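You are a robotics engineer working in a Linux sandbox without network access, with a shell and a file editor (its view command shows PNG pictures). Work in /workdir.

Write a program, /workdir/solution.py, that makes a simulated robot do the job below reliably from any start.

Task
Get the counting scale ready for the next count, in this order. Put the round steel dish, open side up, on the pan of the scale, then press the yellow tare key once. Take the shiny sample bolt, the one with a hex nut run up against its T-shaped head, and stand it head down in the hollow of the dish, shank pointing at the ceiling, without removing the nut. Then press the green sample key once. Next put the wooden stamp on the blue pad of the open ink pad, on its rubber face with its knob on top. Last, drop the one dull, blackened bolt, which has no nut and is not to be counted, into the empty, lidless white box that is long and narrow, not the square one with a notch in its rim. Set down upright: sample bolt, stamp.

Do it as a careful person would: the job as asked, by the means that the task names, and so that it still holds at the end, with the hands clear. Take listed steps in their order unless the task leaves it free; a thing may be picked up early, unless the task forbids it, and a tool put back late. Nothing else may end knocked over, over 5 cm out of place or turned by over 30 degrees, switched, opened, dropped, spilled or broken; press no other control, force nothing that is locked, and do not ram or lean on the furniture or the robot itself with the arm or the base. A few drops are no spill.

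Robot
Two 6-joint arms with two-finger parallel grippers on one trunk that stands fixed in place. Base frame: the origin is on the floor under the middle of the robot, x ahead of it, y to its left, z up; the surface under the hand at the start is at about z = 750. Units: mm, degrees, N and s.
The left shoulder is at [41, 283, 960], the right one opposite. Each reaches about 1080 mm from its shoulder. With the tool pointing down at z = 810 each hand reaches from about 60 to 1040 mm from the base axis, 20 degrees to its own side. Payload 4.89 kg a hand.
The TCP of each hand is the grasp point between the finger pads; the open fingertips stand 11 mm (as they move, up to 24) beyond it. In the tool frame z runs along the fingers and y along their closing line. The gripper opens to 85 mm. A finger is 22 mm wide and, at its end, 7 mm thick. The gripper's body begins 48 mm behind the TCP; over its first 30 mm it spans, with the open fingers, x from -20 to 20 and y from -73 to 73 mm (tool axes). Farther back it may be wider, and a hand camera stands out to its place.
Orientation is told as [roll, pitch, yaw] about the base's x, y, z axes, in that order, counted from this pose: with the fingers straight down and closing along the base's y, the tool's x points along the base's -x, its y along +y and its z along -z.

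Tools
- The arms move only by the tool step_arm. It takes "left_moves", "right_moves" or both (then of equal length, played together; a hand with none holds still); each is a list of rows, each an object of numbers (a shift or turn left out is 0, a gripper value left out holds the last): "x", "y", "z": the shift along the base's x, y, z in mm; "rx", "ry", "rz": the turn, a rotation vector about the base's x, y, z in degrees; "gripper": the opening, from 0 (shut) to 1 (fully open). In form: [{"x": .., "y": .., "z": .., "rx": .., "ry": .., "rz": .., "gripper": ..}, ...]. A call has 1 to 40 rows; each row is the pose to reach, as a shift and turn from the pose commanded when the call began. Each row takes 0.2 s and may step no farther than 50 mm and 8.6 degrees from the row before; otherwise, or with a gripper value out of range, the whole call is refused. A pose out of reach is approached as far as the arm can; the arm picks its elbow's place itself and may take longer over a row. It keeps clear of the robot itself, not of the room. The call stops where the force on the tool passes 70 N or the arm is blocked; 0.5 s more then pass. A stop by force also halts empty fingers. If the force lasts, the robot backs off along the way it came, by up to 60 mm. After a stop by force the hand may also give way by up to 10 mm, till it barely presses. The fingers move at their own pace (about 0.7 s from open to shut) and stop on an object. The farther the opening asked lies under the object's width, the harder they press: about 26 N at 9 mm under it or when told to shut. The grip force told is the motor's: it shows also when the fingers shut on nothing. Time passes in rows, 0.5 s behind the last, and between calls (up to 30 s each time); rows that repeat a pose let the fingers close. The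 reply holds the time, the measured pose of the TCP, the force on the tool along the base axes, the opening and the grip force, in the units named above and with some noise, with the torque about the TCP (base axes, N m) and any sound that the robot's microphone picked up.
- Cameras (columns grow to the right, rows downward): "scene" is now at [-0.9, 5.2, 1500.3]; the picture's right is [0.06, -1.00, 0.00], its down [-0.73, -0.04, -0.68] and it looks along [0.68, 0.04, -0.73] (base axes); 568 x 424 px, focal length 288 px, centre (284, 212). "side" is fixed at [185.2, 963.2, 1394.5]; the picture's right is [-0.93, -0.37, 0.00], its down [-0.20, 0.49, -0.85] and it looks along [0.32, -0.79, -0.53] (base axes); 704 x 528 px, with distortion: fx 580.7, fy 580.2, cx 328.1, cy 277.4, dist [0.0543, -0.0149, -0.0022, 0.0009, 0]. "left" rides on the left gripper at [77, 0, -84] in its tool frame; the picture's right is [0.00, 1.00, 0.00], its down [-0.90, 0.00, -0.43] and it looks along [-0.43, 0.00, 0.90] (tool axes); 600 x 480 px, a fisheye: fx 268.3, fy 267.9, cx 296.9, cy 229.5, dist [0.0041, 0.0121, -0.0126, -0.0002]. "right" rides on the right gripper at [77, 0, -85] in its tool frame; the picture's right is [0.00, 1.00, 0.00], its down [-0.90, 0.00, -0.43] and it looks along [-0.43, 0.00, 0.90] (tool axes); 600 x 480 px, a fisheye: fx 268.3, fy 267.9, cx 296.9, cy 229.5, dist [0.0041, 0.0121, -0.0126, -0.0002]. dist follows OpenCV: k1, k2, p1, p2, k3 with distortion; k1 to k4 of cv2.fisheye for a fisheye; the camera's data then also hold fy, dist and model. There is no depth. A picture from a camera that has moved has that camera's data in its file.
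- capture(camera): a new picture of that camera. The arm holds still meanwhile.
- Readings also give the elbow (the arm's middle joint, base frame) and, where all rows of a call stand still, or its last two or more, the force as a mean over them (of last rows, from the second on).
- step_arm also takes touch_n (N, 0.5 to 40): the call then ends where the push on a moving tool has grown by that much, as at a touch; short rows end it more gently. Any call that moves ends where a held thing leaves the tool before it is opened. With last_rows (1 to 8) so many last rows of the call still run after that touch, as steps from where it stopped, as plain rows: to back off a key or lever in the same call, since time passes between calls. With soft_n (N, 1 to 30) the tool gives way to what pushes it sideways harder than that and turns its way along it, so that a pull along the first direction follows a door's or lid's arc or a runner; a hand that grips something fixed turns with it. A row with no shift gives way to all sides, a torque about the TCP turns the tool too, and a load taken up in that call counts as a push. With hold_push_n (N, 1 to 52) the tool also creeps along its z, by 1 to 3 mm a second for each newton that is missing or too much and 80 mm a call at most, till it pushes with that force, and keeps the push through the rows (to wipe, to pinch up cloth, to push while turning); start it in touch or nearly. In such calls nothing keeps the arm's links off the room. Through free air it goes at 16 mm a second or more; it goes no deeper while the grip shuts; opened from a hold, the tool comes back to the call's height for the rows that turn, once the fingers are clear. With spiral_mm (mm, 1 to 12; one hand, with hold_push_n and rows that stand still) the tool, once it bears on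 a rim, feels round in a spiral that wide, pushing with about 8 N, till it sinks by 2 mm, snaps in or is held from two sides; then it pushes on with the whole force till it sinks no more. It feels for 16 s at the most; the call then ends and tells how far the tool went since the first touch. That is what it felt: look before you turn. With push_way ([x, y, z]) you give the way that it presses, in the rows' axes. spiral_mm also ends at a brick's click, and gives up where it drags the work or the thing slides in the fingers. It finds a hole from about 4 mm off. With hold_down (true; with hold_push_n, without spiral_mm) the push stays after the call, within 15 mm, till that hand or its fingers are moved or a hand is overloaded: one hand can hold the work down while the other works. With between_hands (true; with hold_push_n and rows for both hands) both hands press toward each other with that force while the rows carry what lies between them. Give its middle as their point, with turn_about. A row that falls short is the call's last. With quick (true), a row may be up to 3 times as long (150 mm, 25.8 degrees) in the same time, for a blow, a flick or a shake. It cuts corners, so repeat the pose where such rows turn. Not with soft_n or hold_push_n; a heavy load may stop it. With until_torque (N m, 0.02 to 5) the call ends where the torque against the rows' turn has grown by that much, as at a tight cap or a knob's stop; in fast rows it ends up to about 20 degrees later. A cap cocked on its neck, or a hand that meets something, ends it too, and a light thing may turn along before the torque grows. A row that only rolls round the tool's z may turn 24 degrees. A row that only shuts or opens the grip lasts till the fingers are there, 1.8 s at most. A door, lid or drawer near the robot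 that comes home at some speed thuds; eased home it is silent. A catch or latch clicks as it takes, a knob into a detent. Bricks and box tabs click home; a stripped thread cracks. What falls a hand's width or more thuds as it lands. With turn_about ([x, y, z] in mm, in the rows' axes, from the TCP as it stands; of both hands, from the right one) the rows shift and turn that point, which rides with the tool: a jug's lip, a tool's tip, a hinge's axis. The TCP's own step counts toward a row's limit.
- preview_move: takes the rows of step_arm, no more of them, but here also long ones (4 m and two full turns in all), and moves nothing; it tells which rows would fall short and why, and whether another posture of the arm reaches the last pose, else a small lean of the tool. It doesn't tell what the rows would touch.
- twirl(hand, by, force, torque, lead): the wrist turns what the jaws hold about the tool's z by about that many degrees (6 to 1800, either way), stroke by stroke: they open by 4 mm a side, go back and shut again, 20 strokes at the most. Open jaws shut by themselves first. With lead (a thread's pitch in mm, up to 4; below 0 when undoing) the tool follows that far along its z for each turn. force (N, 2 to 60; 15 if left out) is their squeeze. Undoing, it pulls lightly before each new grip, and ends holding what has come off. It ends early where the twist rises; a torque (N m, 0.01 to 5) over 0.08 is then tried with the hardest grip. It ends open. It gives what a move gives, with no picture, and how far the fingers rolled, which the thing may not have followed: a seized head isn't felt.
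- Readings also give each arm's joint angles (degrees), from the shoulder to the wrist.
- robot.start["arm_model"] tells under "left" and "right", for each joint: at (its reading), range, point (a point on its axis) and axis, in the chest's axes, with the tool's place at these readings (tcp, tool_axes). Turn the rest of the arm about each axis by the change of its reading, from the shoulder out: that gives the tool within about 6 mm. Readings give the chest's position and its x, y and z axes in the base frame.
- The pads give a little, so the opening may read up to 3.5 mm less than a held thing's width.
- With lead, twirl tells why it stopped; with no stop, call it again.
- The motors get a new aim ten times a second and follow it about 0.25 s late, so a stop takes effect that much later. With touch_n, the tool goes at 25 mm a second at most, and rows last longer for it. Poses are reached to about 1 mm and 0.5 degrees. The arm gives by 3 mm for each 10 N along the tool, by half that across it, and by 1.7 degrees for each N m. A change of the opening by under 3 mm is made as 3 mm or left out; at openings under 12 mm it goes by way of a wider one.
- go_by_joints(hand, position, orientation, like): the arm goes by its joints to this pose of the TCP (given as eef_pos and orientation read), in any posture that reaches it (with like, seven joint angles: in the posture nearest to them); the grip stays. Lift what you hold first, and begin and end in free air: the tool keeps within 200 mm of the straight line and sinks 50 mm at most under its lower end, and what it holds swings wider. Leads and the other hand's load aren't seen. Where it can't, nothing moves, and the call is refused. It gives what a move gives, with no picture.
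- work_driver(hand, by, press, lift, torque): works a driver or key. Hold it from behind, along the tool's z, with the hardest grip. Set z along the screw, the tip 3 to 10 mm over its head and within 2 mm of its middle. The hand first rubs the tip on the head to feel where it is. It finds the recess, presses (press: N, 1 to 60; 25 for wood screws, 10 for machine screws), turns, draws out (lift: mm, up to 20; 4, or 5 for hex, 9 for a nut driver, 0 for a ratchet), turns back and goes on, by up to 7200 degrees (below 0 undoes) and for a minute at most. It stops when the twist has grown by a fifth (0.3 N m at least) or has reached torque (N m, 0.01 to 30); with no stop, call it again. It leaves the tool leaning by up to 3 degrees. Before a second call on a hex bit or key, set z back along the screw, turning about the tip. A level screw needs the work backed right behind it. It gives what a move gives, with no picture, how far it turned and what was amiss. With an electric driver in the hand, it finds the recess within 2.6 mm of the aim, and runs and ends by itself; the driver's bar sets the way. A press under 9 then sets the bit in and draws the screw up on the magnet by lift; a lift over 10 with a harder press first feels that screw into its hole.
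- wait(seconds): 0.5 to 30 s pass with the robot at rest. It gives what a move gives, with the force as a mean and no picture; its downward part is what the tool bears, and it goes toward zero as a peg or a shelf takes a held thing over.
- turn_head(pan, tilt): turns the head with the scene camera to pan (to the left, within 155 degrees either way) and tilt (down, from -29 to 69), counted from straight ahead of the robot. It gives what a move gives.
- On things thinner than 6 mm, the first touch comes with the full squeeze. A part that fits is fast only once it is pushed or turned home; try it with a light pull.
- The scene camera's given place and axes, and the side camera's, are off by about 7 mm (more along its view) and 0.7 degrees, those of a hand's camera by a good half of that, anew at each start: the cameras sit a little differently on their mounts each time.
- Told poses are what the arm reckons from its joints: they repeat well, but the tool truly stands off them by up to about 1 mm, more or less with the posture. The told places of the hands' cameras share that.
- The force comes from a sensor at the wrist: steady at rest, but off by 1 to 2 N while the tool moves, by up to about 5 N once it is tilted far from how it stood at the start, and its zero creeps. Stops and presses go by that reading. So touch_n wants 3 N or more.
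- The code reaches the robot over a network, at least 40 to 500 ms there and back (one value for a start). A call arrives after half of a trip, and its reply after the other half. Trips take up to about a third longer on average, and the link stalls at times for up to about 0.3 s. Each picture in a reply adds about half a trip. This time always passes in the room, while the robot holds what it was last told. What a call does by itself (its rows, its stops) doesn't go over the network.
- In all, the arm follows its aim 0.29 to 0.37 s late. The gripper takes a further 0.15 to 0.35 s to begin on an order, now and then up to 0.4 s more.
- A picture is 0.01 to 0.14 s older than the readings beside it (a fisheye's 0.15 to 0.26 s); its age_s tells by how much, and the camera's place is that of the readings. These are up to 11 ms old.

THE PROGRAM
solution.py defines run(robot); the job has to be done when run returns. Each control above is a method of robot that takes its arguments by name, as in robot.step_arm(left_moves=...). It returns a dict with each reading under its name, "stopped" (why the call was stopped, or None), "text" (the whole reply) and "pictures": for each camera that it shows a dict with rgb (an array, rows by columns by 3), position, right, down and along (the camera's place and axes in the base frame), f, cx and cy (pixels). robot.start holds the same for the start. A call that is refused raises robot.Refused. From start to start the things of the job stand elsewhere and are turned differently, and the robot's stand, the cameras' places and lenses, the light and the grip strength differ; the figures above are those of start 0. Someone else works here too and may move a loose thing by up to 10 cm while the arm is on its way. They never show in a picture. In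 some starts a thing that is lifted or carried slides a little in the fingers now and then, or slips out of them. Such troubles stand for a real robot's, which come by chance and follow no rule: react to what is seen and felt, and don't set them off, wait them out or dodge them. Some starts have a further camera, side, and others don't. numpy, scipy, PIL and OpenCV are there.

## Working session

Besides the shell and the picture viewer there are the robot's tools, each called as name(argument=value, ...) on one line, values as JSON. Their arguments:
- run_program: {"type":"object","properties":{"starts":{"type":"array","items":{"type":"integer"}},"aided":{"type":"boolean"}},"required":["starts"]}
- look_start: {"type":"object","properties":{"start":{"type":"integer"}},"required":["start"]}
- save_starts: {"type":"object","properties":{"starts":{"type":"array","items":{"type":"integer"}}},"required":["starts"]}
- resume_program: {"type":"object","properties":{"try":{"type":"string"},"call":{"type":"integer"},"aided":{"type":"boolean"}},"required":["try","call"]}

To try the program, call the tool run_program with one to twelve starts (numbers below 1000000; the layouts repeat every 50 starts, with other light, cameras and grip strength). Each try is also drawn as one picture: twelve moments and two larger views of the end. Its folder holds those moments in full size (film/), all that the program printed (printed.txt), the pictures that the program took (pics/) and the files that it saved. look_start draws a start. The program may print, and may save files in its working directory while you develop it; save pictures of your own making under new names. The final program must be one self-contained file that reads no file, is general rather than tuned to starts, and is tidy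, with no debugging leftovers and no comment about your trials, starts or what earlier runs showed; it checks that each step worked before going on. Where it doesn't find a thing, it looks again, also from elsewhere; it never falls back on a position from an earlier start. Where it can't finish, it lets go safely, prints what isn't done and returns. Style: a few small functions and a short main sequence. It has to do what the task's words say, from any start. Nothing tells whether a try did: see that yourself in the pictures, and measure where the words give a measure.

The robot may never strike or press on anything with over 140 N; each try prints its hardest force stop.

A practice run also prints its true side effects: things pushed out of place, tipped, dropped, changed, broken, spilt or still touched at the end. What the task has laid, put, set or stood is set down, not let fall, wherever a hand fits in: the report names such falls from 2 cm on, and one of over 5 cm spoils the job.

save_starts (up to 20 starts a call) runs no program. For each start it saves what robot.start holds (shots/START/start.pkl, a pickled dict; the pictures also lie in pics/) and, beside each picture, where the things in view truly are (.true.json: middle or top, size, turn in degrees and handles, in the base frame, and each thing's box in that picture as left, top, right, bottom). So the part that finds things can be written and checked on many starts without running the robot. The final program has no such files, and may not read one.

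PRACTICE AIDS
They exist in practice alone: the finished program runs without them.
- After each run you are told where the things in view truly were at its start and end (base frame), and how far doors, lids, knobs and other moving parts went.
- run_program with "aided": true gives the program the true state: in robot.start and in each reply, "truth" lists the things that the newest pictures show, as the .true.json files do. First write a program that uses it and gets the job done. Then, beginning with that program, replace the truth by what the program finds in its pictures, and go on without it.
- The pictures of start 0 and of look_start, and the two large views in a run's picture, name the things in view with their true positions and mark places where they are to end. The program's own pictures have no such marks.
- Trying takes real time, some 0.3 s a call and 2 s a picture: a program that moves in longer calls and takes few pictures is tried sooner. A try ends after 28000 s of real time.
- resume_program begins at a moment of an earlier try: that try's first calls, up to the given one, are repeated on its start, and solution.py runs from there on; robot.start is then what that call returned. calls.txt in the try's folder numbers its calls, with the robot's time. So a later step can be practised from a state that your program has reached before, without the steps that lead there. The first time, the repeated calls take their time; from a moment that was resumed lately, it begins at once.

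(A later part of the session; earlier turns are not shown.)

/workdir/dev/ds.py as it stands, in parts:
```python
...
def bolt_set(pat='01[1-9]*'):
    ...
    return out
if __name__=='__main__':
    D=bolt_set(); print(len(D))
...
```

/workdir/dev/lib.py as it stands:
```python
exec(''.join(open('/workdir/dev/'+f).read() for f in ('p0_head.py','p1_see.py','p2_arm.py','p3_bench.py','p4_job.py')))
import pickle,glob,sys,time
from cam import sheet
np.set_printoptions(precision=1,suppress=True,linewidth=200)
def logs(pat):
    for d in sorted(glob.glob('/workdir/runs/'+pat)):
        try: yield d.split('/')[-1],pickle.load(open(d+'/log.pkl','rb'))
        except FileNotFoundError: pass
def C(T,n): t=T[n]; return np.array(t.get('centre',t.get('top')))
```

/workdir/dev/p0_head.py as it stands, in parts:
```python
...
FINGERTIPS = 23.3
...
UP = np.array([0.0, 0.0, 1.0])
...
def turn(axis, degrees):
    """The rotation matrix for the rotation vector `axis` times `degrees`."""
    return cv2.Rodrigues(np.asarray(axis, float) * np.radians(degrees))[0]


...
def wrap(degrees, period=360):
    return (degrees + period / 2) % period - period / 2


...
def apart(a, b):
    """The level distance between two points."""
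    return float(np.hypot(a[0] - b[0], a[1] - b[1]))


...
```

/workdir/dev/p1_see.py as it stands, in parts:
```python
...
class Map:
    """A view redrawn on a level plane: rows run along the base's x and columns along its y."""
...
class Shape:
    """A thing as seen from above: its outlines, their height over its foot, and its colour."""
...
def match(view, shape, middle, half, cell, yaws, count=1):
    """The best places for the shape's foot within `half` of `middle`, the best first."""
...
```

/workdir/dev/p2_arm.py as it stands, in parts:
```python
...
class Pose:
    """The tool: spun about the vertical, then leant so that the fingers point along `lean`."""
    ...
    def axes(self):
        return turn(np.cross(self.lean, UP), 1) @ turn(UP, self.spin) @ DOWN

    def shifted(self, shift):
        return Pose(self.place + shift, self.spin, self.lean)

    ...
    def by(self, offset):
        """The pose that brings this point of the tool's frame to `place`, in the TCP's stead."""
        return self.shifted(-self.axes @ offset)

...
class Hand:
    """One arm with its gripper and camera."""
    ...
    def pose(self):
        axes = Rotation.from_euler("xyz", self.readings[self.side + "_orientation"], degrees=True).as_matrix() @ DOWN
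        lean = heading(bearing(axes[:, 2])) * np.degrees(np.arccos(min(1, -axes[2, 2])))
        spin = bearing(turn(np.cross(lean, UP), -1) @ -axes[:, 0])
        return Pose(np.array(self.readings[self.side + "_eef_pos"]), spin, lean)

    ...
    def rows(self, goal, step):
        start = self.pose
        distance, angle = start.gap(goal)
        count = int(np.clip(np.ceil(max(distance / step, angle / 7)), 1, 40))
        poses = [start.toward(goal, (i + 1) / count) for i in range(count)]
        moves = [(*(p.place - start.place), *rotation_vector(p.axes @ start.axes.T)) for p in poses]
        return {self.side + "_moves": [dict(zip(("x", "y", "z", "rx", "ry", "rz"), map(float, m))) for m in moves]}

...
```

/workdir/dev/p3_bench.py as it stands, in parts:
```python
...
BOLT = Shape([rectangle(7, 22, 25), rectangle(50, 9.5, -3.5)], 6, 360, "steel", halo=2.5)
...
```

```bash
cd /workdir/dev; cat > t7.py <<'E'
from ds import *
from multiprocessing import Pool
cv2.setNumThreads(1)
D=[d for d in bolt_set() if d['kind']!='far' and apart(d['v'].place,d['true'].place)<0.6*(d['v'].place[2]-750)]
def mk(kt,kw,kb,lo=-0.3):
    def steel(self):
        rgb=cv2.GaussianBlur(self.rgb,(0,0),max(self.blur,1.2/self.cell))
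        light=np.log(rgb+10); grey=np.minimum(rgb.mean(axis=2),255)
        def excess(a,g):
            t=np.clip(128+g*a,0,255); return (t-0.5-cv2.medianBlur(np.uint8(t),2*round(25/self.cell)+1))/g
        tint=excess(light@(np.array((0.5,-1,0.5))/kt+np.array((1,0,-1))/kw),18)
        bright=excess(np.log((grey+10)/(262-grey)),30)
        return np.clip(tint+np.maximum(0,bright)/kb,lo,1)*self.shown
    return steel
def sil(*steps):
    top=[];x=-28.5
    for x1,w in steps: top+=[(x,w/2),(x1,w/2)]; x=x1
    return np.array(top+[(a,-b) for a,b in top[::-1]])
SIL=Shape([sil((12.5,9.5),(21.5,16),(28.5,22))],8,360,'steel',halo=2.5)
SILR=Shape([sil((21.5,9.5),(28.5,22))],6,360,'steel',halo=2.5)
def ev(a):
    name,shape,par=a; r={}
    Map.steel=mk(*par)
    for d in D:
        if d['name']!=name: continue
        t=d['true']; v=d['v']; cell=max(1.0,0.8*np.linalg.norm(v.place-t.place)/v.picture['f'])
        f=match(v,shape,t.place,5,cell,t.yaw+np.arange(-6,7,3))[0]
        w=match(v,shape,t.place,20,cell,t.yaw+np.array([170,180,190,90,-90,45,-45]))[0]
        e=(f.place-t.place)@turn(UP,t.yaw)
        r.setdefault(d['kind'],[]).append((f.score,f.score-w.score,e[0],e[1],wrap(f.yaw-t.yaw),d['run'][9:]))
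    s=''
    for k,v in sorted(r.items()):
        g=np.array([x[:5] for x in v])
        s+='%s %s %-5s n%d score %.2f %.2f %.2f margin %.2f %.2f %.2f bias %s sd %s worst %s\n'%(par,name,k,len(v),*np.percentile(g[:,0],[0,10,50]),*np.percentile(g[:,1],[0,10,50]),g[:,2:].mean(0),g[:,2:].std(0),[v[i][5] for i in g[:,1].argsort()[:3]])
    return s
if __name__=='__main__':
    jobs=[(n,s,p) for p in ((0.022,1e9,1e9),(0.018,0.15,0.6),(0.025,0.12,0.6),(0.03,0.1,0.6),(0.025,0.12,0.35),(0.025,0.12,1.0)) for n,s in (('S',SIL),('S',BOLT),('R',SILR),('R',BOLT))]
    with Pool(2) as p:
        for j,s in zip(jobs,p.map(ev,jobs)): print('BOLT' if j[1] is BOLT else 'SIL ',s.replace('\n','\n     ').rstrip())
E
time python t7.py
```

```text
SIL  (0.022, 1000000000.0, 1000000000.0) S hover n24 score 0.27 0.34 0.49 margin -0.08 -0.02 0.13 bias [-0.7  0.2  0.4] sd [2.1 1.9 3. ] worst ['155', '155', '156']
     (0.022, 1000000000.0, 1000000000.0) S near  n45 score 0.29 0.44 0.53 margin -0.07 0.09 0.12 bias [-0.7 -1.2 -0.4] sd [1.6 1.6 3.1] worst ['155', '162', '123']
BOLT (0.022, 1000000000.0, 1000000000.0) S hover n24 score 0.22 0.36 0.47 margin -0.08 -0.07 0.11 bias [-0.   0.4  0.5] sd [2.7 1.9 2.5] worst ['156', '155', '155']
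     (0.022, 1000000000.0, 1000000000.0) S near  n45 score 0.32 0.46 0.55 margin -0.04 0.13 0.18 bias [-0.3 -2.  -0.3] sd [1.7 1.9 3.1] worst ['162', '155', '156']
SIL  (0.022, 1000000000.0, 1000000000.0) R hover n18 score 0.65 0.66 0.67 margin 0.14 0.15 0.18 bias [0.7 0.1 0. ] sd [2.8 0.9 0. ] worst ['137', '155', '163']
     (0.022, 1000000000.0, 1000000000.0) R near  n40 score 0.55 0.61 0.65 margin 0.11 0.14 0.17 bias [ 0.1 -0.  -0.3] sd [1.9 1.5 1.1] worst ['137', '159', '128']
BOLT (0.022, 1000000000.0, 1000000000.0) R hover n18 score 0.62 0.64 0.66 margin 0.18 0.18 0.21 bias [ 1.5  0.2 -0.2] sd [2.9 0.8 0.7] worst ['155', '137', '163']
     (0.022, 1000000000.0, 1000000000.0) R near  n40 score 0.55 0.61 0.65 margin 0.14 0.16 0.19 bias [ 0.5 -0.  -0.5] sd [1.9 1.5 1.3] worst ['137', '159', '128']
SIL  (0.018, 0.15, 0.6) S hover n24 score 0.55 0.60 0.69 margin 0.10 0.16 0.21 bias [ 0.4 -0.2 -0.6] sd [0.7 0.6 2.7] worst ['155', '155', '155']
     (0.018, 0.15, 0.6) S near  n45 score 0.36 0.61 0.66 margin -0.00 0.18 0.21 bias [-0.4 -1.4 -0.4] sd [1.5 1.2 2.9] worst ['155', '162', '153']
BOLT (0.018, 0.15, 0.6) S hover n24 score 0.52 0.59 0.68 margin 0.06 0.14 0.22 bias [ 1.3 -0.2  0.6] sd [1.1 0.6 2.3] worst ['155', '155', '155']
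     (0.018, 0.15, 0.6) S near  n45 score 0.39 0.62 0.68 margin 0.08 0.20 0.25 bias [-0.1 -2.1 -0.5] sd [2.1 2.  3. ] worst ['155', '162', '162']
SIL  (0.018, 0.15, 0.6) R hover n18 score 0.71 0.73 0.75 margin 0.18 0.18 0.21 bias [ 1.  -0.2  0.3] sd [2.8 0.9 0.9] worst ['163', '137', '162']
     (0.018, 0.15, 0.6) R near  n40 score 0.62 0.69 0.73 margin 0.15 0.17 0.20 bias [ 0.  -0.1 -0.2] sd [1.9 1.5 1.6] worst ['163', '159', '159']
BOLT (0.018, 0.15, 0.6) R hover n18 score 0.70 0.72 0.73 margin 0.20 0.21 0.23 bias [ 1.4 -0.2  0.3] sd [2.8 1.  0.9] worst ['155', '163', '137']
     (0.018, 0.15, 0.6) R near  n40 score 0.62 0.68 0.72 margin 0.17 0.19 0.22 bias [ 0.5 -0.2 -0.2] sd [1.9 1.5 1.6] worst ['159', '153', '128']
SIL  (0.025, 0.12, 0.6) S hover n24 score 0.57 0.60 0.68 margin 0.15 0.18 0.21 bias [ 0.5 -0.3  0. ] sd [0.9 0.7 2.9] worst ['155', '155', '155']
     (0.025, 0.12, 0.6) S near  n45 score 0.33 0.59 0.65 margin -0.01 0.19 0.21 bias [-0.4 -1.5 -0.5] sd [1.6 1.2 2.9] worst ['155', '162', '153']
BOLT (0.025, 0.12, 0.6) S hover n24 score 0.54 0.58 0.66 margin 0.09 0.15 0.22 bias [ 1.4 -0.3  0.4] sd [1.1 0.7 2.3] worst ['155', '155', '155']
     (0.025, 0.12, 0.6) S near  n45 score 0.35 0.61 0.66 margin 0.05 0.20 0.26 bias [-0.1 -2.2 -0.4] sd [2.2 2.  3. ] worst ['155', '162', '162']
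SIL  (0.025, 0.12, 0.6) R hover n18 score 0.67 0.68 0.71 margin 0.16 0.17 0.20 bias [ 0.8 -0.3  0.3] sd [3.  1.  0.9] worst ['163', '137', '162']
     (0.025, 0.12, 0.6) R near  n40 score 0.58 0.64 0.69 margin 0.13 0.14 0.18 bias [-0.  -0.2 -0.1] sd [1.9 1.5 1.4] worst ['159', '124', '139']
BOLT (0.025, 0.12, 0.6) R hover n18 score 0.66 0.67 0.70 margin 0.19 0.20 0.22 bias [ 1.4 -0.3  0.2] sd [2.9 1.1 1.2] worst ['137', '163', '155']
     (0.025, 0.12, 0.6) R near  n40 score 0.58 0.63 0.68 margin 0.14 0.17 0.20 bias [ 0.5 -0.3  0.1] sd [1.9 1.6 1.3] worst ['139', '159', '128']
SIL  (0.03, 0.1, 0.6) S hover n24 score 0.59 0.61 0.67 margin 0.17 0.19 0.22 bias [ 0.4 -0.4 -0.5] sd [0.8 0.7 2.8] worst ['155', '155', '155']
     (0.03, 0.1, 0.6) S near  n45 score 0.32 0.59 0.64 margin -0.02 0.19 0.22 bias [-0.4 -1.6 -0.5] sd [1.7 1.2 2.9] worst ['155', '162', '153']
BOLT (0.03, 0.1, 0.6) S hover n24 score 0.56 0.59 0.65 margin 0.12 0.16 0.23 bias [ 1.4 -0.4  0.8] sd [1.  0.7 2.3] worst ['155', '155', '121']
     (0.03, 0.1, 0.6) S near  n45 score 0.33 0.60 0.66 margin 0.02 0.20 0.26 bias [-0.1 -2.2 -0.3] sd [2.2 2.  3. ] worst ['155', '162', '162']
SIL  (0.03, 0.1, 0.6) R hover n18 score 0.62 0.64 0.69 margin 0.15 0.15 0.19 bias [ 0.8 -0.4  0.5] sd [3.  1.1 1.1] worst ['163', '137', '159']
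     (0.03, 0.1, 0.6) R near  n40 score 0.56 0.60 0.67 margin 0.10 0.12 0.17 bias [-0.1 -0.3 -0.1] sd [2.  1.6 1.4] worst ['139', '159', '124']
BOLT (0.03, 0.1, 0.6) R hover n18 score 0.62 0.64 0.68 margin 0.18 0.18 0.21 bias [ 1.6 -0.4  0.3] sd [2.7 1.2 1.4] worst ['137', '163', '155']
     (0.03, 0.1, 0.6) R near  n40 score 0.56 0.59 0.66 margin 0.10 0.15 0.19 bias [ 0.5 -0.5 -0.2] sd [1.9 1.6 1.2] worst ['139', '124', '128']
SIL  (0.025, 0.12, 0.35) S hover n24 score 0.57 0.60 0.68 margin 0.15 0.17 0.22 bias [ 0.4 -0.4  0. ] sd [0.8 0.7 2.9] worst ['155', '155', '155']
     (0.025, 0.12, 0.35) S near  n45 score 0.33 0.59 0.65 margin 0.00 0.19 0.22 bias [-0.3 -1.5 -0.4] sd [1.6 1.2 2.9] worst ['155', '162', '153']
BOLT (0.025, 0.12, 0.35) S hover n24 score 0.54 0.59 0.66 margin 0.09 0.15 0.22 bias [ 1.4 -0.3  0.4] sd [1.1 0.7 2.3] worst ['155', '155', '155']
     (0.025, 0.12, 0.35) S near  n45 score 0.35 0.61 0.67 margin 0.06 0.21 0.26 bias [-0.1 -2.2 -0.3] sd [2.2 2.  3. ] worst ['155', '162', '162']
SIL  (0.025, 0.12, 0.35) R hover n18 score 0.66 0.67 0.70 margin 0.16 0.17 0.20 bias [ 1.1 -0.2  0.3] sd [2.8 1.  0.9] worst ['163', '137', '14']
     (0.025, 0.12, 0.35) R near  n40 score 0.58 0.64 0.69 margin 0.12 0.14 0.18 bias [ 0.  -0.3  0. ] sd [1.9 1.6 1.3] worst ['124', '139', '159']
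BOLT (0.025, 0.12, 0.35) R hover n18 score 0.66 0.66 0.70 margin 0.19 0.20 0.22 bias [ 1.4 -0.3  0. ] sd [2.8 1.1 1. ] worst ['137', '163', '14']
     (0.025, 0.12, 0.35) R near  n40 score 0.58 0.62 0.68 margin 0.13 0.17 0.21 bias [ 0.5 -0.3  0.1] sd [1.9 1.6 1.3] worst ['139', '159', '128']
SIL  (0.025, 0.12, 1.0) S hover n24 score 0.57 0.59 0.67 margin 0.15 0.17 0.21 bias [ 0.5 -0.3 -0.2] sd [0.9 0.7 2.9] worst ['155', '155', '155']
     (0.025, 0.12, 1.0) S near  n45 score 0.32 0.59 0.64 margin -0.01 0.18 0.21 bias [-0.4 -1.5 -0.5] sd [1.5 1.2 2.9] worst ['155', '153', '162']
BOLT (0.025, 0.12, 1.0) S hover n24 score 0.54 0.57 0.66 margin 0.09 0.15 0.22 bias [ 1.4 -0.2  0.4] sd [1.  0.7 2.3] worst ['155', '155', '155']
     (0.025, 0.12, 1.0) S near  n45 score 0.34 0.60 0.66 margin 0.04 0.20 0.25 bias [-0.2 -2.2 -0.3] sd [2.1 2.  3. ] worst ['155', '162', '162']
SIL  (0.025, 0.12, 1.0) R hover n18 score 0.67 0.68 0.71 margin 0.16 0.17 0.20 bias [ 0.8 -0.3  0.3] sd [3.  1.  0.9] worst ['163', '137', '155']
     (0.025, 0.12, 1.0) R near  n40 score 0.57 0.65 0.69 margin 0.13 0.15 0.18 bias [-0.  -0.2 -0.1] sd [1.9 1.5 1.4] worst ['159', '159', '163']
BOLT (0.025, 0.12, 1.0) R hover n18 score 0.66 0.67 0.70 margin 0.19 0.19 0.22 bias [ 1.5 -0.3  0. ] sd [2.9 1.2 1. ] worst ['137', '163', '155']
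     (0.025, 0.12, 1.0) R near  n40 score 0.57 0.63 0.68 margin 0.15 0.17 0.20 bias [ 0.5 -0.4  0.1] sd [1.9 1.6 1.3] worst ['159', '139', '128']
real	0m31.573s
user	0m58.415s
sys	0m0.907s
```

```bash
cd /workdir; awk '$2>268 && $2<292' runs/013_start160/calls.txt; awk '$2>212 && $2<230' runs/013_start153/calls.txt; sed -n 3,5p runs/013_start160/notes.txt; grep "feel right" runs/01*/notes.txt | cut -c6-100
```

```text
151 268.9 s step_arm
152 271.7 s step_arm
153 273.0 s step_arm
154 274.4 s wait
155 274.8 s capture
156 276.7 s step_arm
157 278.1 s wait
158 278.5 s capture
159 280.0 s step_arm
160 283.3 s step_arm
161 284.7 s step_arm
162 286.1 s wait
163 286.6 s capture
164 289.6 s step_arm
168 214.6 s step_arm
169 215.6 s step_arm
170 216.9 s wait
171 217.1 s capture
172 218.6 s step_arm
173 219.8 s wait
174 220.0 s capture
175 221.3 s step_arm
176 224.5 s step_arm
177 225.7 s step_arm
178 226.9 s wait
179 227.1 s capture
180 229.6 s step_arm
  106 find stamp err [0.4 1.4] a1 z750 s0.78 pic 4
  117 find dish err [0.6 0.4] a-0 z750 s0.69 pic 6
  126 hover dish err [ 0.6 -1.7] a-0 z750 s0.43 spin 1 pic 7
011_start14/notes.txt:  146 feel right True [-0.2 -0.3 10.7]
011_start14/notes.txt:  238 feel right True [ 0.2  0.3 10.8]
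012_start118/notes.txt:  136 feel right True [ 0.3  0.4 10.9] click
012_start118/notes.txt:  228 feel right True [ 0.6  0.2 10.7] click
012_start121/notes.txt:  131 feel right True [ 0.9  0.3 10.3] click
012_start121/notes.txt:  222 feel right True [-0.1  0.4 10.3] click
012_start122/notes.txt:  176 feel right True [ 0.6  0.1 10.1] click
012_start122/notes.txt:  268 feel right True [-0.5  0.3 10.4] click
012_start123/notes.txt:  371 feel right True [ 0.   0.1 10.8] click
012_start123/notes.txt:  472 feel right True [ 0.2  0.5 10.6] click
012_start128/notes.txt:  172 feel right True [ 0.2  0.4 10.6] click
012_start128/notes.txt:  273 feel right True [-0.1 -0.4 10.1] click
012_start137/notes.txt:  199 feel right True [ 0.6  0.1 10.4] click
012_start137/notes.txt:  299 feel right True [ 0.1 -0.5 10.3] click
012_start139/notes.txt:  145 feel right True [-0.2  0.1 10.3] click
012_start139/notes.txt:  236 feel right True [-0.   0.2 10.9] click
012_start2/notes.txt:  141 feel right True [ 0.   0.1 10.3] click
012_start2/notes.txt:  229 feel right True [ 0.   0.3 10.6] click
013_start121/notes.txt:  128 feel right True [ 0.3 -0.  10.4] click
013_start121/notes.txt:  221 feel right True [ 0.4 -0.  10.4] click
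013_start123/notes.txt:  162 feel right True [-0.1 -0.3 10.8] click
013_start123/notes.txt:  265 feel right True [ 0.2  0.4 10.5] click
013_start124/notes.txt:  140 feel right True [ 0.4 -0.2 11. ] click
013_start124/notes.txt:  231 feel right True [ 0.5  0.3 10.6] click
013_start150/notes.txt:  151 feel right True [ 0.4 -0.6 10.9] click
013_start150/notes.txt:  255 feel right True [ 0.5  0.5 11. ] click
013_start151/notes.txt:  130 feel right True [ 0.5 -0.  10.2] click
013_start151/notes.txt:  216 feel right True [-0.1 -0.4 10.8] click
013_start153/notes.txt:  224 feel right True [ 0.7  0.3 10.8] click
013_start153/notes.txt:  320 feel right True [ 0.6  0.4 10.4] click
013_start155/notes.txt:  160 feel right True [ 0.5 -0.  10.7] click
013_start155/notes.txt:  704 feel right True [ 0.4 -0.1 10.4] click
013_start156/notes.txt:  140 feel right True [ 0.2  0.2 10.5] click
013_start159/notes.txt:  171 feel right True [ 0.7 -0.2 10.4] click
013_start159/notes.txt:  274 feel right True [ 0.5 -0.1 10.6] click
013_start160/notes.txt:  179 feel right True [ 0.2 -0.2 10.2] click
013_start160/notes.txt:  283 feel right True [ 0.5 -0.  10.7] click
013_start162/notes.txt:  160 feel right True [ 0.1 -0.  10.3] click
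013_start162/notes.txt:  347 feel right True [ 0.5 -0.  10.1] click
013_start163/notes.txt:  130 feel right True [ 0.3 -0.4 10.4] click
013_start163/notes.txt:  216 feel right True [ 0.9  0.7 10.1] click
```

```bash
cd /workdir; cat > solution.py <<'E'
import numpy as np
def run(robot):
    def show(tag,r):
        t=r['text'].split('\n'); print(tag,r['clock'],r['right_eef_pos'],r['right_wrist_force'],r['right_ft_torque'],r['right_width'],r['right_finger_force'],(r['stopped'] or '')[:260],[l for l in t if 'heard' in l])
    show('start',robot.start)
    z0=robot.start['right_eef_pos'][2]
    r=robot.step_arm(right_moves=[{'z':-(i+1.0)} for i in range(18)],touch_n=10); show('press',r)
    r=robot.step_arm(right_moves=[{'z':z0-r['right_eef_pos'][2]}]); show('up',r)
    for i in range(20):
        r=robot.step_arm(right_moves=[{'z':-(4 if i==0 else 0.4)}]); show('step',r)
        if r['right_wrist_force'][2]>14 or r['stopped']: break
    for i in range(4):
        r=robot.step_arm(right_moves=[{'z':1.5}]); show('up',r)
E
```

```text
(no output)
```

resume_program(try="013_start160", call=159, aided=true)

```text
start 160: the program ran to its end; ended at 314 s after 26 calls; force stops 0; side effects: scale sample is still touched; picture: runs/014_start160/film.png
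truly, at the start (base frame, mm): steel parts dish middle [359.0, 8.0, 771.0], turned -89.0 degrees; scale pan top [435.0, -250.0, 812.0], turned -90.0 degrees; tare key middle [321.0, -274.0, 789.0], slid to -0.0 (shut 0.0, open 2.0); sample bolt middle [520.0, 2.0, 757.0], turned 90.0 degrees; dish top [359.0, 8.0, 764.0], turned -89.0 degrees; sample key middle [321.0, -300.0, 789.0], slid to -0.0 (shut 0.0, open 2.0); rubber stamp middle [401.0, 393.0, 789.0], turned 75.0 degrees; ink pad top [395.0, 186.0, 764.0], turned 87.0 degrees; blackened t-bolt middle [487.0, 335.0, 755.0], turned -27.0 degrees; oblong lidless box middle [987.0, 226.0, 800.0], turned -139.0 degrees; shipping carton near flap middle [742.0, -190.0, 1113.0], turned to -0.0 degrees (shut 0.0, open 150.0); scale pan middle [435.0, -250.0, 808.0], turned -90.0 degrees; counting scale middle [405.0, -250.0, 777.0], turned -90.0 degrees; shipping carton right flap middle [858.0, -324.0, 1119.0], turned to -0.0 degrees (shut 0.0, open 150.0); clear key middle [321.0, -327.0, 789.0], slid to -0.0 (shut 0.0, open 2.0); power key middle [321.0, -353.0, 789.0], slid to -0.0 (shut 0.0, open 2.0)
truly, at the end (base frame, mm): steel parts dish middle [436.0, -249.0, 833.0], turned -88.0 degrees; scale pan top [436.0, -250.0, 812.0], turned -90.0 degrees; tare key middle [321.0, -274.0, 789.0], slid to -0.0 (shut 0.0, open 2.0); sample bolt middle [439.0, -246.0, 854.0], turned -89.0 degrees; dish top [436.0, -249.0, 826.0], turned -88.0 degrees; sample key middle [321.0, -300.0, 789.0], slid to 0.3 (shut 0.0, open 2.0); rubber stamp middle [401.0, 393.0, 789.0], turned 75.0 degrees; ink pad top [395.0, 186.0, 764.0], turned 87.0 degrees; blackened t-bolt middle [487.0, 335.0, 755.0], turned -27.0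 degrees; oblong lidless box middle [987.0, 226.0, 800.0], turned -139.0 degrees; clear key middle [321.0, -327.0, 789.0], slid to -0.0 (shut 0.0, open 2.0); power key middle [321.0, -353.0, 789.0], slid to -0.0 (shut 0.0, open 2.0); counting scale middle [405.0, -250.0, 777.0], turned -90.0 degrees; scale pan middle [436.0, -250.0, 808.0], turned -90.0 degrees; hex nut middle [439.0, -246.0, 837.0], turned -89.0 degrees; bore gauge middle [350.0, -450.0, 778.0], turned -90.0 degrees
truly, parts that move: tare key slides from 0 (shut) to 2 (open) mm: -0 at the start, -0 to 1.6 on the way, -0 at the end; sample key slides from 0 (shut) to 2 (open) mm: -0 at the start, -0 to 2 on the way, 0.3 at the end; shipping carton near flap turns from 0 (shut) to 150 (open) degrees: -0 at the start, -0 to -0 on the way, -0 at the end; shipping carton right flap turns from 0 (shut) to 150 (open) degrees: -0 at the start, -0 to -0 on the way, -0 at the end; clear key slides from 0 (shut) to 2 (open) mm: -0 at the start, -0 to -0 on the way, -0 at the end; power key slides from 0 (shut) to 2 (open) mm: -0 at the start, -0 to -0 on the way, -0 at the end; part-filled box left dust flap turns from 0 (shut) to 120 (open) degrees: 120 at the start, 120 to 120 on the way, 120 at the end; part-filled box lid turns from 0 (shut) to 112 (open) degrees: 112 at the start, 112 to 112 on the way, 112 at the end
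start 280.0 [320.2, -298.8, 821.1] [-0.1, 0.2, -0.1] [-0.05, -0.03, -0.02] 0.0 17.5  []
press 283.4 [320.7, -298.7, 814.0] [0.3, 0.4, 2.9] [-0.08, 0.05, 0.01] 0.0 12.5 stopped in row 12 (right hand): the force on the tool changed by as much as was asked; the commanded pose now lies on the row's line, as far along as the tool got ['heard: click']
up 284.6 [320.7, -298.8, 820.6] [-0.3, 0.1, -0.9] [-0.04, -0.04, -0.01] 0.0 17.5  []
step 285.8 [320.6, -298.8, 816.3] [0.2, 0.5, -0.3] [-0.09, 0.01, 0.01] 0.0 17.4  []
step 287.0 [320.6, -298.7, 815.3] [0.4, 0.4, 0.1] [-0.09, 0.05, 0.0] 0.0 17.4  []
step 288.2 [320.6, -298.7, 815.4] [0.3, 0.7, 0.2] [-0.12, 0.02, 0.01] 0.0 17.7  []
step 289.4 [320.6, -298.7, 815.4] [0.4, 0.6, 0.2] [-0.11, 0.05, 0.01] 0.0 18.0  []
step 290.6 [320.7, -298.7, 814.9] [0.6, 0.4, 1.6] [-0.11, 0.01, 0.01] 0.0 11.3  []
step 291.9 [320.7, -298.7, 814.9] [0.9, 0.5, 1.6] [-0.13, 0.05, 0.02] 0.0 11.7  []
step 293.1 [320.6, -298.5, 814.7] [0.6, 0.5, 2.0] [-0.09, 0.04, 0.01] 0.0 12.0  []
step 294.3 [320.6, -298.5, 814.4] [0.3, 0.5, 2.3] [-0.11, 0.04, 0.0] 0.0 11.8  []
step 295.5 [320.8, -298.6, 814.0] [0.0, 0.2, 2.7] [-0.08, 0.0, 0.01] 0.0 12.1  ['heard: click']
step 296.9 [320.8, -298.6, 814.0] [0.3, 0.4, 2.5] [-0.1, 0.03, 0.01] 0.0 12.6  []
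step 298.1 [320.6, -298.9, 813.1] [-0.1, 0.3, 3.6] [-0.09, 0.04, 0.0] 0.0 12.3  []
step 299.3 [320.6, -298.9, 813.1] [-0.2, 0.1, 3.9] [-0.07, 0.05, -0.02] 0.0 11.8  []
step 300.5 [320.6, -298.9, 813.0] [-0.8, -0.1, 6.2] [-0.08, 0.02, -0.03] 0.0 12.1  []
step 301.7 [320.6, -298.9, 813.0] [-0.5, 0.1, 6.1] [-0.07, 0.04, -0.01] 0.0 12.0  []
step 302.9 [320.6, -298.9, 813.0] [-0.6, -0.1, 6.2] [-0.08, 0.05, -0.01] 0.0 12.1  []
step 304.2 [320.6, -298.9, 813.0] [-1.3, 0.0, 9.3] [-0.1, 0.08, -0.02] 0.0 12.7  []
step 305.4 [320.6, -298.9, 813.0] [-1.4, 0.1, 9.3] [-0.11, 0.07, -0.01] 0.0 12.6  []
step 306.6 [320.6, -298.9, 812.9] [-2.1, -0.2, 12.6] [-0.08, 0.1, -0.01] 0.0 12.0  []
step 307.8 [320.6, -298.9, 812.9] [-2.1, -0.1, 12.5] [-0.1, 0.09, -0.03] 0.0 12.0  []
step 309.0 [320.6, -298.9, 812.9] [-2.0, -0.3, 12.5] [-0.06, 0.11, 0.0] 0.0 11.6  []
up 310.2 [320.6, -298.9, 812.9] [-1.5, 0.0, 9.5] [-0.09, 0.07, 0.01] 0.0 12.5  []
up 311.5 [320.6, -298.9, 813.0] [-0.7, -0.1, 6.6] [-0.08, 0.05, 0.01] 0.0 12.0  []
up 312.7 [320.7, -298.6, 814.0] [-0.1, 0.0, 2.3] [-0.05, 0.04, 0.0] 0.0 12.2  []
up 313.9 [320.6, -298.9, 815.0] [0.4, -0.1, 1.3] [-0.03, 0.05, -0.01] 0.0 12.5  []
```

```bash
cd /workdir; cat > solution.py <<'E'
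import numpy as np
def run(robot):
    rng=np.random.default_rng(0); R=[robot.start]
    home=np.array(robot.start['right_eef_pos']); top=815.3
    def go(zs,xy=None,**k):
        p=np.array(R[0]['right_eef_pos']); d=(0,0) if xy is None else xy-p[:2]
        R[0]=r=robot.step_arm(right_moves=[{'x':float(d[0]),'y':float(d[1]),'z':float(z-p[2])} for z in zs],**k); return r
    def tag(r):
        s=r['stopped'] or ''; h=''.join(l for l in r['text'].split('\n') if 'heard' in l)
        return '%d%s'%(h.count('click'),'F' if 'limit' in s else 't' if s else '')
    def trial(name,f,n=14):
        out=[]
        for i in range(n):
            go([top+20]); go([top+6+rng.uniform(-.5,.5)],home[:2]+rng.uniform(-1.5,1.5,2))
            r=f(); a='%s/%.1f/%.0f'%(tag(r),top-r['right_eef_pos'][2],r['right_wrist_force'][2]); b=tag(go([top+20]))
            out.append(a+('' if b=='0' else '+'+b))
        print(name,' '.join(out))
    trial('touch10',lambda:go(top+6-np.arange(1,19),touch_n=10))
    trial('plain1row',lambda:go([top-4]))
    trial('plain2mm',lambda:go(top+6-2*np.arange(1,6)))
    trial('touch30-2mm',lambda:go(top+6-2*np.arange(1,6),touch_n=30))
    trial('jab',lambda:go([top,top-4.5,top-4.5,top+6]))
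    R[0]=robot.step_arm(right_moves=[{'gripper':0.04}]); print(R[0]['right_width'],R[0]['right_finger_force'])
    trial('open touch10',lambda:go(top+6-np.arange(1,19),touch_n=10))
    trial('open plain1row',lambda:go([top-4]))
E
```

```text
(no output)
```

resume_program(try="013_start160", call=159)

```text
start 160: the program ran to its end; ended at 857 s after 393 calls; force stops 9, the hardest at 85 N; side effects: none; picture: runs/015_start160/film.png
truly, at the start (base frame, mm): steel parts dish middle [359.0, 8.0, 771.0], turned -89.0 degrees; scale pan top [435.0, -250.0, 812.0], turned -90.0 degrees; tare key middle [321.0, -274.0, 789.0], slid to -0.0 (shut 0.0, open 2.0); sample bolt middle [520.0, 2.0, 757.0], turned 90.0 degrees; dish top [359.0, 8.0, 764.0], turned -89.0 degrees; sample key middle [321.0, -300.0, 789.0], slid to -0.0 (shut 0.0, open 2.0); rubber stamp middle [401.0, 393.0, 789.0], turned 75.0 degrees; ink pad top [395.0, 186.0, 764.0], turned 87.0 degrees; blackened t-bolt middle [487.0, 335.0, 755.0], turned -27.0 degrees; oblong lidless box middle [987.0, 226.0, 800.0], turned -139.0 degrees; shipping carton near flap middle [742.0, -190.0, 1113.0], turned to -0.0 degrees (shut 0.0, open 150.0); scale pan middle [435.0, -250.0, 808.0], turned -90.0 degrees; counting scale middle [405.0, -250.0, 777.0], turned -90.0 degrees; shipping carton right flap middle [858.0, -324.0, 1119.0], turned to -0.0 degrees (shut 0.0, open 150.0); clear key middle [321.0, -327.0, 789.0], slid to -0.0 (shut 0.0, open 2.0); power key middle [321.0, -353.0, 789.0], slid to -0.0 (shut 0.0, open 2.0)
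truly, at the end (base frame, mm): steel parts dish middle [437.0, -249.0, 833.0], turned -88.0 degrees; scale pan top [436.0, -250.0, 812.0], turned -90.0 degrees; tare key middle [321.0, -274.0, 789.0], slid to -0.0 (shut 0.0, open 2.0); sample bolt middle [439.0, -246.0, 854.0], turned -89.0 degrees; dish top [437.0, -249.0, 826.0], turned -88.0 degrees; sample key middle [321.0, -301.0, 789.0], slid to -0.0 (shut 0.0, open 2.0); rubber stamp middle [401.0, 393.0, 789.0], turned 75.0 degrees; ink pad top [395.0, 186.0, 764.0], turned 87.0 degrees; blackened t-bolt middle [487.0, 335.0, 755.0], turned -27.0 degrees; oblong lidless box middle [987.0, 226.0, 800.0], turned -139.0 degrees; clear key middle [321.0, -327.0, 789.0], slid to -0.0 (shut 0.0, open 2.0); power key middle [321.0, -354.0, 789.0], slid to -0.0 (shut 0.0, open 2.0); counting scale middle [405.0, -250.0, 777.0], turned -90.0 degrees; scale pan middle [436.0, -250.0, 808.0], turned -90.0 degrees; hex nut middle [439.0, -246.0, 837.0], turned -89.0 degrees; bore gauge middle [350.0, -450.0, 778.0], turned -90.0 degrees
truly, parts that move: tare key slides from 0 (shut) to 2 (open) mm: -0 at the start, -0 to -0 on the way, -0 at the end; sample key slides from 0 (shut) to 2 (open) mm: -0 at the start, -0 to 2 on the way, -0 at the end; shipping carton near flap turns from 0 (shut) to 150 (open) degrees: -0 at the start, -0 to -0 on the way, -0 at the end; shipping carton right flap turns from 0 (shut) to 150 (open) degrees: -0 at the start, -0 to -0 on the way, -0 at the end; clear key slides from 0 (shut) to 2 (open) mm: -0 at the start, -0 to -0 on the way, -0 at the end; power key slides from 0 (shut) to 2 (open) mm: -0 at the start, -0 to -0 on the way, -0 at the end
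touch10 1t/1.4/2 2t/1.5/3 1t/1.2/3 1t/1.5/2 1t/1.6/2 1t/1.3/2 1t/1.4/2 1t/1.4/3 1t/1.6/3 1t/1.5/3 1t/1.4/3 1t/1.4/2 1t/1.6/3 1t/1.6/2
plain1row 1/1.6/3 1/2.2/7 2/2.0/5 2F/1.6/2+1 1/2.2/5 1/2.1/4 2F/0.8/2 3F/1.5/3 2F/1.2/2 1/1.9/3 1/2.1/4 1/2.1/5 1/2.1/4 1/2.2/5
plain2mm 1/2.2/7 1/2.2/6 1/2.1/6 1/2.2/6 1/2.1/5 1/2.0/5 2/2.2/6 1/2.2/6 1/2.2/5 1/2.0/3 1/2.3/6 1/2.2/6 1/2.2/5 1/2.1/5
touch30-2mm 1/2.2/5 1/2.0/3 1/2.2/6 1/1.8/4 1/2.1/3 1/2.3/7 1/2.2/5 1/2.2/6 1/2.1/8 1/2.1/7 1/2.2/5 1/2.4/4 1/2.0/5 1/1.9/5
jab 1/-6.2/-0 1/-5.4/-1 1/-6.0/-0 2F/1.6/2 1/-6.0/-1 1/-5.8/-0 1/-6.1/-1 1/-6.2/-1 1/-5.6/-0 1/-5.7/-1 2/-6.3/-1 1/-6.1/-1 1/-6.0/-0 1/-6.0/-0
3.9 0.1
open touch10 1t/1.6/2 1t/1.3/2 1t/1.3/2 1t/1.4/2 1t/1.3/3 1t/1.1/2 1t/1.2/2 1t/1.1/2 1t/1.2/2 1t/1.3/2 1t/1.2/2 1t/1.0/2 1t/1.1/2 1t/1.2/2
open plain1row 1/1.7/6 2/2.0/7 1/2.0/7 2F/1.2/2 3F/1.6/2 1/1.9/5 1/2.1/4 2F/1.5/2 1/1.8/5 2/1.8/3 2F/1.7/3 1/1.7/5 1/2.0/6 1/2.0/5
```

```bash
cd /workdir; cat dev/p0_head.py dev/p1_see.py dev/p2_arm.py > solution.py; cat >> solution.py <<'E'
def run(robot):
    rng=np.random.default_rng(0); h=Hand(robot,'right')
    key=np.array([321,-300,792.0])
    def tag(r):
        s=r['stopped'] or ''; h=''.join(l for l in r['text'].split('\n') if 'heard' in l)
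        return '%d%s'%(h.count('click'),'F' if 'limit' in s else 't' if s else '')
    def go(p,step):
        h.readings=robot.step_arm(**h.rows(p,step)); return tag(h.readings)
    def trial(name,spin,lean,n=16):
        out=[]
        for i in range(n):
            p=Pose(key+np.r_[rng.uniform(-1.5,1.5,2),rng.uniform(-.5,.5)],spin+rng.uniform(-.5,.5),np.array(lean,float))
            c=np.array(list(product((-11,11),(-7,7),[FINGERTIPS]))); z=(c@p.axes.T)[:,2]; tip=c[z<z.min()+0.5].mean(0)
            p=p.by(tip)
            b=go(p.shifted(6*UP),10)
            a=go(p.shifted(-4.5*UP),40)+'/%.0f'%h.readings['right_wrist_force'][2]
            out.append(a+('' if b=='0' else '+'+b))
        go(h.pose.shifted(20*UP),40)
        print(name,' '.join(out))
    trial('flat',0,(0,0,0))
    trial('spin45',45,(0,0,0))
    trial('spin15',15,(0,0,0))
    trial('lean+x',0,(12,0,0))
    trial('lean-x',0,(-12,0,0))
    trial('lean+y',0,(0,12,0))
    trial('corner',0,(9,9,0))
E
```

```text
(no output)
```

resume_program(try="013_start160", call=159)

```text
start 160: the program ran to its end; ended at 574 s after 231 calls; force stops 18, the hardest at 118 N; side effects: none; picture: runs/016_start160/film.png
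truly, at the start (base frame, mm): steel parts dish middle [359.0, 8.0, 771.0], turned -89.0 degrees; scale pan top [435.0, -250.0, 812.0], turned -90.0 degrees; tare key middle [321.0, -274.0, 789.0], slid to -0.0 (shut 0.0, open 2.0); sample bolt middle [520.0, 2.0, 757.0], turned 90.0 degrees; dish top [359.0, 8.0, 764.0], turned -89.0 degrees; sample key middle [321.0, -300.0, 789.0], slid to -0.0 (shut 0.0, open 2.0); rubber stamp middle [401.0, 393.0, 789.0], turned 75.0 degrees; ink pad top [395.0, 186.0, 764.0], turned 87.0 degrees; blackened t-bolt middle [487.0, 335.0, 755.0], turned -27.0 degrees; oblong lidless box middle [987.0, 226.0, 800.0], turned -139.0 degrees; shipping carton near flap middle [742.0, -190.0, 1113.0], turned to -0.0 degrees (shut 0.0, open 150.0); scale pan middle [435.0, -250.0, 808.0], turned -90.0 degrees; counting scale middle [405.0, -250.0, 777.0], turned -90.0 degrees; shipping carton right flap middle [858.0, -324.0, 1119.0], turned to -0.0 degrees (shut 0.0, open 150.0); clear key middle [321.0, -327.0, 789.0], slid to -0.0 (shut 0.0, open 2.0); power key middle [321.0, -353.0, 789.0], slid to -0.0 (shut 0.0, open 2.0)
truly, at the end (base frame, mm): steel parts dish middle [437.0, -249.0, 833.0], turned -88.0 degrees; scale pan top [436.0, -250.0, 812.0], turned -90.0 degrees; tare key middle [321.0, -274.0, 789.0], slid to -0.0 (shut 0.0, open 2.0); sample bolt middle [439.0, -246.0, 854.0], turned -89.0 degrees; dish top [437.0, -249.0, 826.0], turned -88.0 degrees; sample key middle [321.0, -300.0, 789.0], slid to -0.0 (shut 0.0, open 2.0); rubber stamp middle [401.0, 393.0, 789.0], turned 75.0 degrees; ink pad top [395.0, 186.0, 764.0], turned 87.0 degrees; blackened t-bolt middle [487.0, 335.0, 755.0], turned -27.0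 degrees; oblong lidless box middle [987.0, 226.0, 800.0], turned -139.0 degrees; clear key middle [321.0, -327.0, 789.0], slid to -0.0 (shut 0.0, open 2.0); power key middle [321.0, -353.0, 789.0], slid to -0.0 (shut 0.0, open 2.0); counting scale middle [405.0, -250.0, 777.0], turned -90.0 degrees; hex nut middle [439.0, -246.0, 837.0], turned -89.0 degrees; scale pan middle [436.0, -250.0, 808.0], turned -90.0 degrees; bore gauge middle [350.0, -450.0, 778.0], turned -90.0 degrees
truly, parts that move: tare key slides from 0 (shut) to 2 (open) mm: -0 at the start, -0 to -0 on the way, -0 at the end; sample key slides from 0 (shut) to 2 (open) mm: -0 at the start, -0 to 2 on the way, -0 at the end; shipping carton near flap turns from 0 (shut) to 150 (open) degrees: -0 at the start, -0 to -0 on the way, -0 at the end; shipping carton right flap turns from 0 (shut) to 150 (open) degrees: -0 at the start, -0 to -0 on the way, -0 at the end; clear key slides from 0 (shut) to 2 (open) mm: -0 at the start, -0 to -0 on the way, -0 at the end; power key slides from 0 (shut) to 2 (open) mm: -0 at the start, -0 to -0 on the way, -0 at the end
flat 2F/21 2F/3 1/3 1/3 1/8 3F/8 1/4 1/4 2F/3 1/5 1/7 2F/3 2F/3 1/2 2F/3+1 2F/3
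spin45 2F/2 1/9 1/6 2F/2 1/7 3F/4 1/3 1/6 1/6 1/7 1/5 1/6 2/3 1/3 1/6 2F/3
spin15 2F/3 3F/2 1/3 1/4 1/10 2F/3 1/5 1/3 1/6 1/7 2F/2 1/5 2/3 1/8 1/4 1/8
lean+x 0/0 0/0 0/0 0/0 0/0 0/0 0/0 0/0 0/0 0/0 0/0 0/0 0/1 0/1 0/0 0/1
lean-x 1/4 1/7 1/4 1/5 1/6 1/6 1/3 1/7 1/10 2F/2 1/7 1/9 2F/2 1/6 1/6 1/7
lean+y 1/5 1/6 1/4 1/6 1/4 1/5 1/6 1/3 1/7 1/5 1/4 1/4 1/5 2/5 1/5 1/3
corner 0/-0 0/-0 0/-0 0/-0 0/-0 0/-0 0/-0 0/-0 0/-0 0/-0 0/-0 0/-0 0/-0 0/-0 0/-0 0/-0
```

```bash
cd /workdir; cat dev/p0_head.py dev/p1_see.py dev/p2_arm.py > solution.py; cat >> solution.py <<'E'
def run(robot):
    rng=np.random.default_rng(1); h=Hand(robot,'right')
    key=np.array([321,-300,792.0])
    def tag(r):
        s=r['stopped'] or ''; h=''.join(l for l in r['text'].split('\n') if 'heard' in l)
        return '%d%s'%(h.count('click'),'F' if 'limit' in s else 't' if s else '')
    def go(p,step,**k):
        h.readings=robot.step_arm(**h.rows(p,step),**k); return tag(h.readings)
    def trial(name,lean,f,n):
        out=[]
        for i in range(n):
            p=Pose(key+np.r_[rng.uniform(-1.5,1.5,2),rng.uniform(-.5,.5)],rng.uniform(-.5,.5),np.array(lean,float))
            c=np.array(list(product((-11,11),(-7,7),[FINGERTIPS]))); z=(c@p.axes.T)[:,2]; tip=c[z<z.min()+0.5].mean(0)
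            p=p.by(tip)
            b=go(p.shifted(6*UP),10)
            out.append(f(p)+('' if b=='0' else '+'+b))
        go(h.pose.shifted(20*UP),40)
        print(name,' '.join(out))
    trial('split',(0,0,0),lambda p:go(p.shifted(-1.2*UP),40)+'(%.1f)'%(815.3-h.pose.place[2])+go(p.shifted(-7*UP),40),24)
    trial('flat t10 1mm',(0,0,0),lambda p:go(p.shifted(-12*UP),1,touch_n=10),40)
    trial('flat t10 .5mm',(0,0,0),lambda p:go(p.shifted(-12*UP),.5,touch_n=10),40)
    trial('lean t10 1mm',(0,15,0),lambda p:go(p.shifted(-12*UP),1,touch_n=10),40)
    trial('flat t4 1mm',(0,0,0),lambda p:go(p.shifted(-12*UP),1,touch_n=4),40)
E
```

```text
(no output)
```

resume_program(try="013_start160", call=159)

```text
start 160: the program ran to its end; ended at 1185 s after 397 calls; force stops 7, the hardest at 70 N; side effects: none; picture: runs/017_start160/film.png
truly, at the start (base frame, mm): steel parts dish middle [359.0, 8.0, 771.0], turned -89.0 degrees; scale pan top [435.0, -250.0, 812.0], turned -90.0 degrees; tare key middle [321.0, -274.0, 789.0], slid to -0.0 (shut 0.0, open 2.0); sample bolt middle [520.0, 2.0, 757.0], turned 90.0 degrees; dish top [359.0, 8.0, 764.0], turned -89.0 degrees; sample key middle [321.0, -300.0, 789.0], slid to -0.0 (shut 0.0, open 2.0); rubber stamp middle [401.0, 393.0, 789.0], turned 75.0 degrees; ink pad top [395.0, 186.0, 764.0], turned 87.0 degrees; blackened t-bolt middle [487.0, 335.0, 755.0], turned -27.0 degrees; oblong lidless box middle [987.0, 226.0, 800.0], turned -139.0 degrees; shipping carton near flap middle [742.0, -190.0, 1113.0], turned to -0.0 degrees (shut 0.0, open 150.0); scale pan middle [435.0, -250.0, 808.0], turned -90.0 degrees; counting scale middle [405.0, -250.0, 777.0], turned -90.0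 degrees; shipping carton right flap middle [858.0, -324.0, 1119.0], turned to -0.0 degrees (shut 0.0, open 150.0); clear key middle [321.0, -327.0, 789.0], slid to -0.0 (shut 0.0, open 2.0); power key middle [321.0, -353.0, 789.0], slid to -0.0 (shut 0.0, open 2.0)
truly, at the end (base frame, mm): steel parts dish middle [437.0, -249.0, 833.0], turned -88.0 degrees; scale pan top [436.0, -250.0, 812.0], turned -90.0 degrees; tare key middle [321.0, -274.0, 789.0], slid to -0.0 (shut 0.0, open 2.0); sample bolt middle [439.0, -246.0, 854.0], turned -89.0 degrees; dish top [437.0, -249.0, 826.0], turned -88.0 degrees; sample key middle [321.0, -300.0, 789.0], slid to -0.0 (shut 0.0, open 2.0); rubber stamp middle [401.0, 393.0, 789.0], turned 75.0 degrees; ink pad top [395.0, 186.0, 764.0], turned 87.0 degrees; blackened t-bolt middle [487.0, 335.0, 755.0], turned -27.0 degrees; oblong lidless box middle [987.0, 226.0, 800.0], turned -139.0 degrees; clear key middle [321.0, -327.0, 789.0], slid to -0.0 (shut 0.0, open 2.0); power key middle [321.0, -353.0, 789.0], slid to -0.0 (shut 0.0, open 2.0); counting scale middle [405.0, -250.0, 777.0], turned -90.0 degrees; scale pan middle [436.0, -250.0, 808.0], turned -90.0 degrees; hex nut middle [439.0, -246.0, 837.0], turned -89.0 degrees; bore gauge middle [350.0, -450.0, 778.0], turned -90.0 degrees
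truly, parts that move: tare key slides from 0 (shut) to 2 (open) mm: -0 at the start, -0 to -0 on the way, -0 at the end; sample key slides from 0 (shut) to 2 (open) mm: -0 at the start, -0 to 2 on the way, -0 at the end; shipping carton near flap turns from 0 (shut) to 150 (open) degrees: -0 at the start, -0 to -0 on the way, -0 at the end; shipping carton right flap turns from 0 (shut) to 150 (open) degrees: -0 at the start, -0 to -0 on the way, -0 at the end; clear key slides from 0 (shut) to 2 (open) mm: -0 at the start, -0 to -0 on the way, -0 at the end; power key slides from 0 (shut) to 2 (open) mm: -0 at the start, -0 to -0 on the way, -0 at the end
split 0(1.4)1 0(0.2)1 0(0.0)1 0(0.3)2F 0(0.3)1 0(0.8)1 0(0.9)1 0(0.4)2F 0(1.0)2F 0(0.2)2F 0(0.2)1 0(0.6)1 0(0.9)1 0(0.7)2F 0(0.5)1 0(0.1)2F 0(0.4)1 0(0.8)1 0(0.9)1 0(0.8)1 0(0.2)1 0(0.2)1 0(0.2)1 0(0.8)1
flat t10 1mm 1t 1t 1t 1t 1t 1t 1t 1t 1t 1t 1t 1t 1t 1t 1t 1t 1t 2t 1t 1t 2F 1t 1t 1t 1t 1t 1t 1t 1t 1t 2t 1t 1t 1t 1t 1t 1t 1t 1t 1t
flat t10 .5mm 1t 1t 1t 1t 1t 1t 1t 1t 1t 1t 1t 1t 1t 1t 1t 1t 1t 1t 1t 1t 1t 1t 1t 1t 1t 1t 1t 1t 1t 1t 1t 1t 1t 1t 1t 1t 1t 1t 1t 1t
lean t10 1mm 1t 1t 1t 1t 1t 1t 1t 1t 1t 1t 1t 1t 1t 1t 1t 1t 1t 1t 1t 1t 1t 1t 1t 1t 1t 1t 1t 1t 1t 1t 1t 1t 1t 1t 1t 1t 1t 1t 1t 1t
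flat t4 1mm 1t 1t 1t 1t 2t 1t 1t 1t 1t 1t 1t 1t 1t 1t 1t 1t 1t 1t 1t 1t 1t 1t 1t 1t 1t 1t 1t 1t 1t 1t 1t 1t 1t 1t 2t 1t 1t 1t 1t 1t
```

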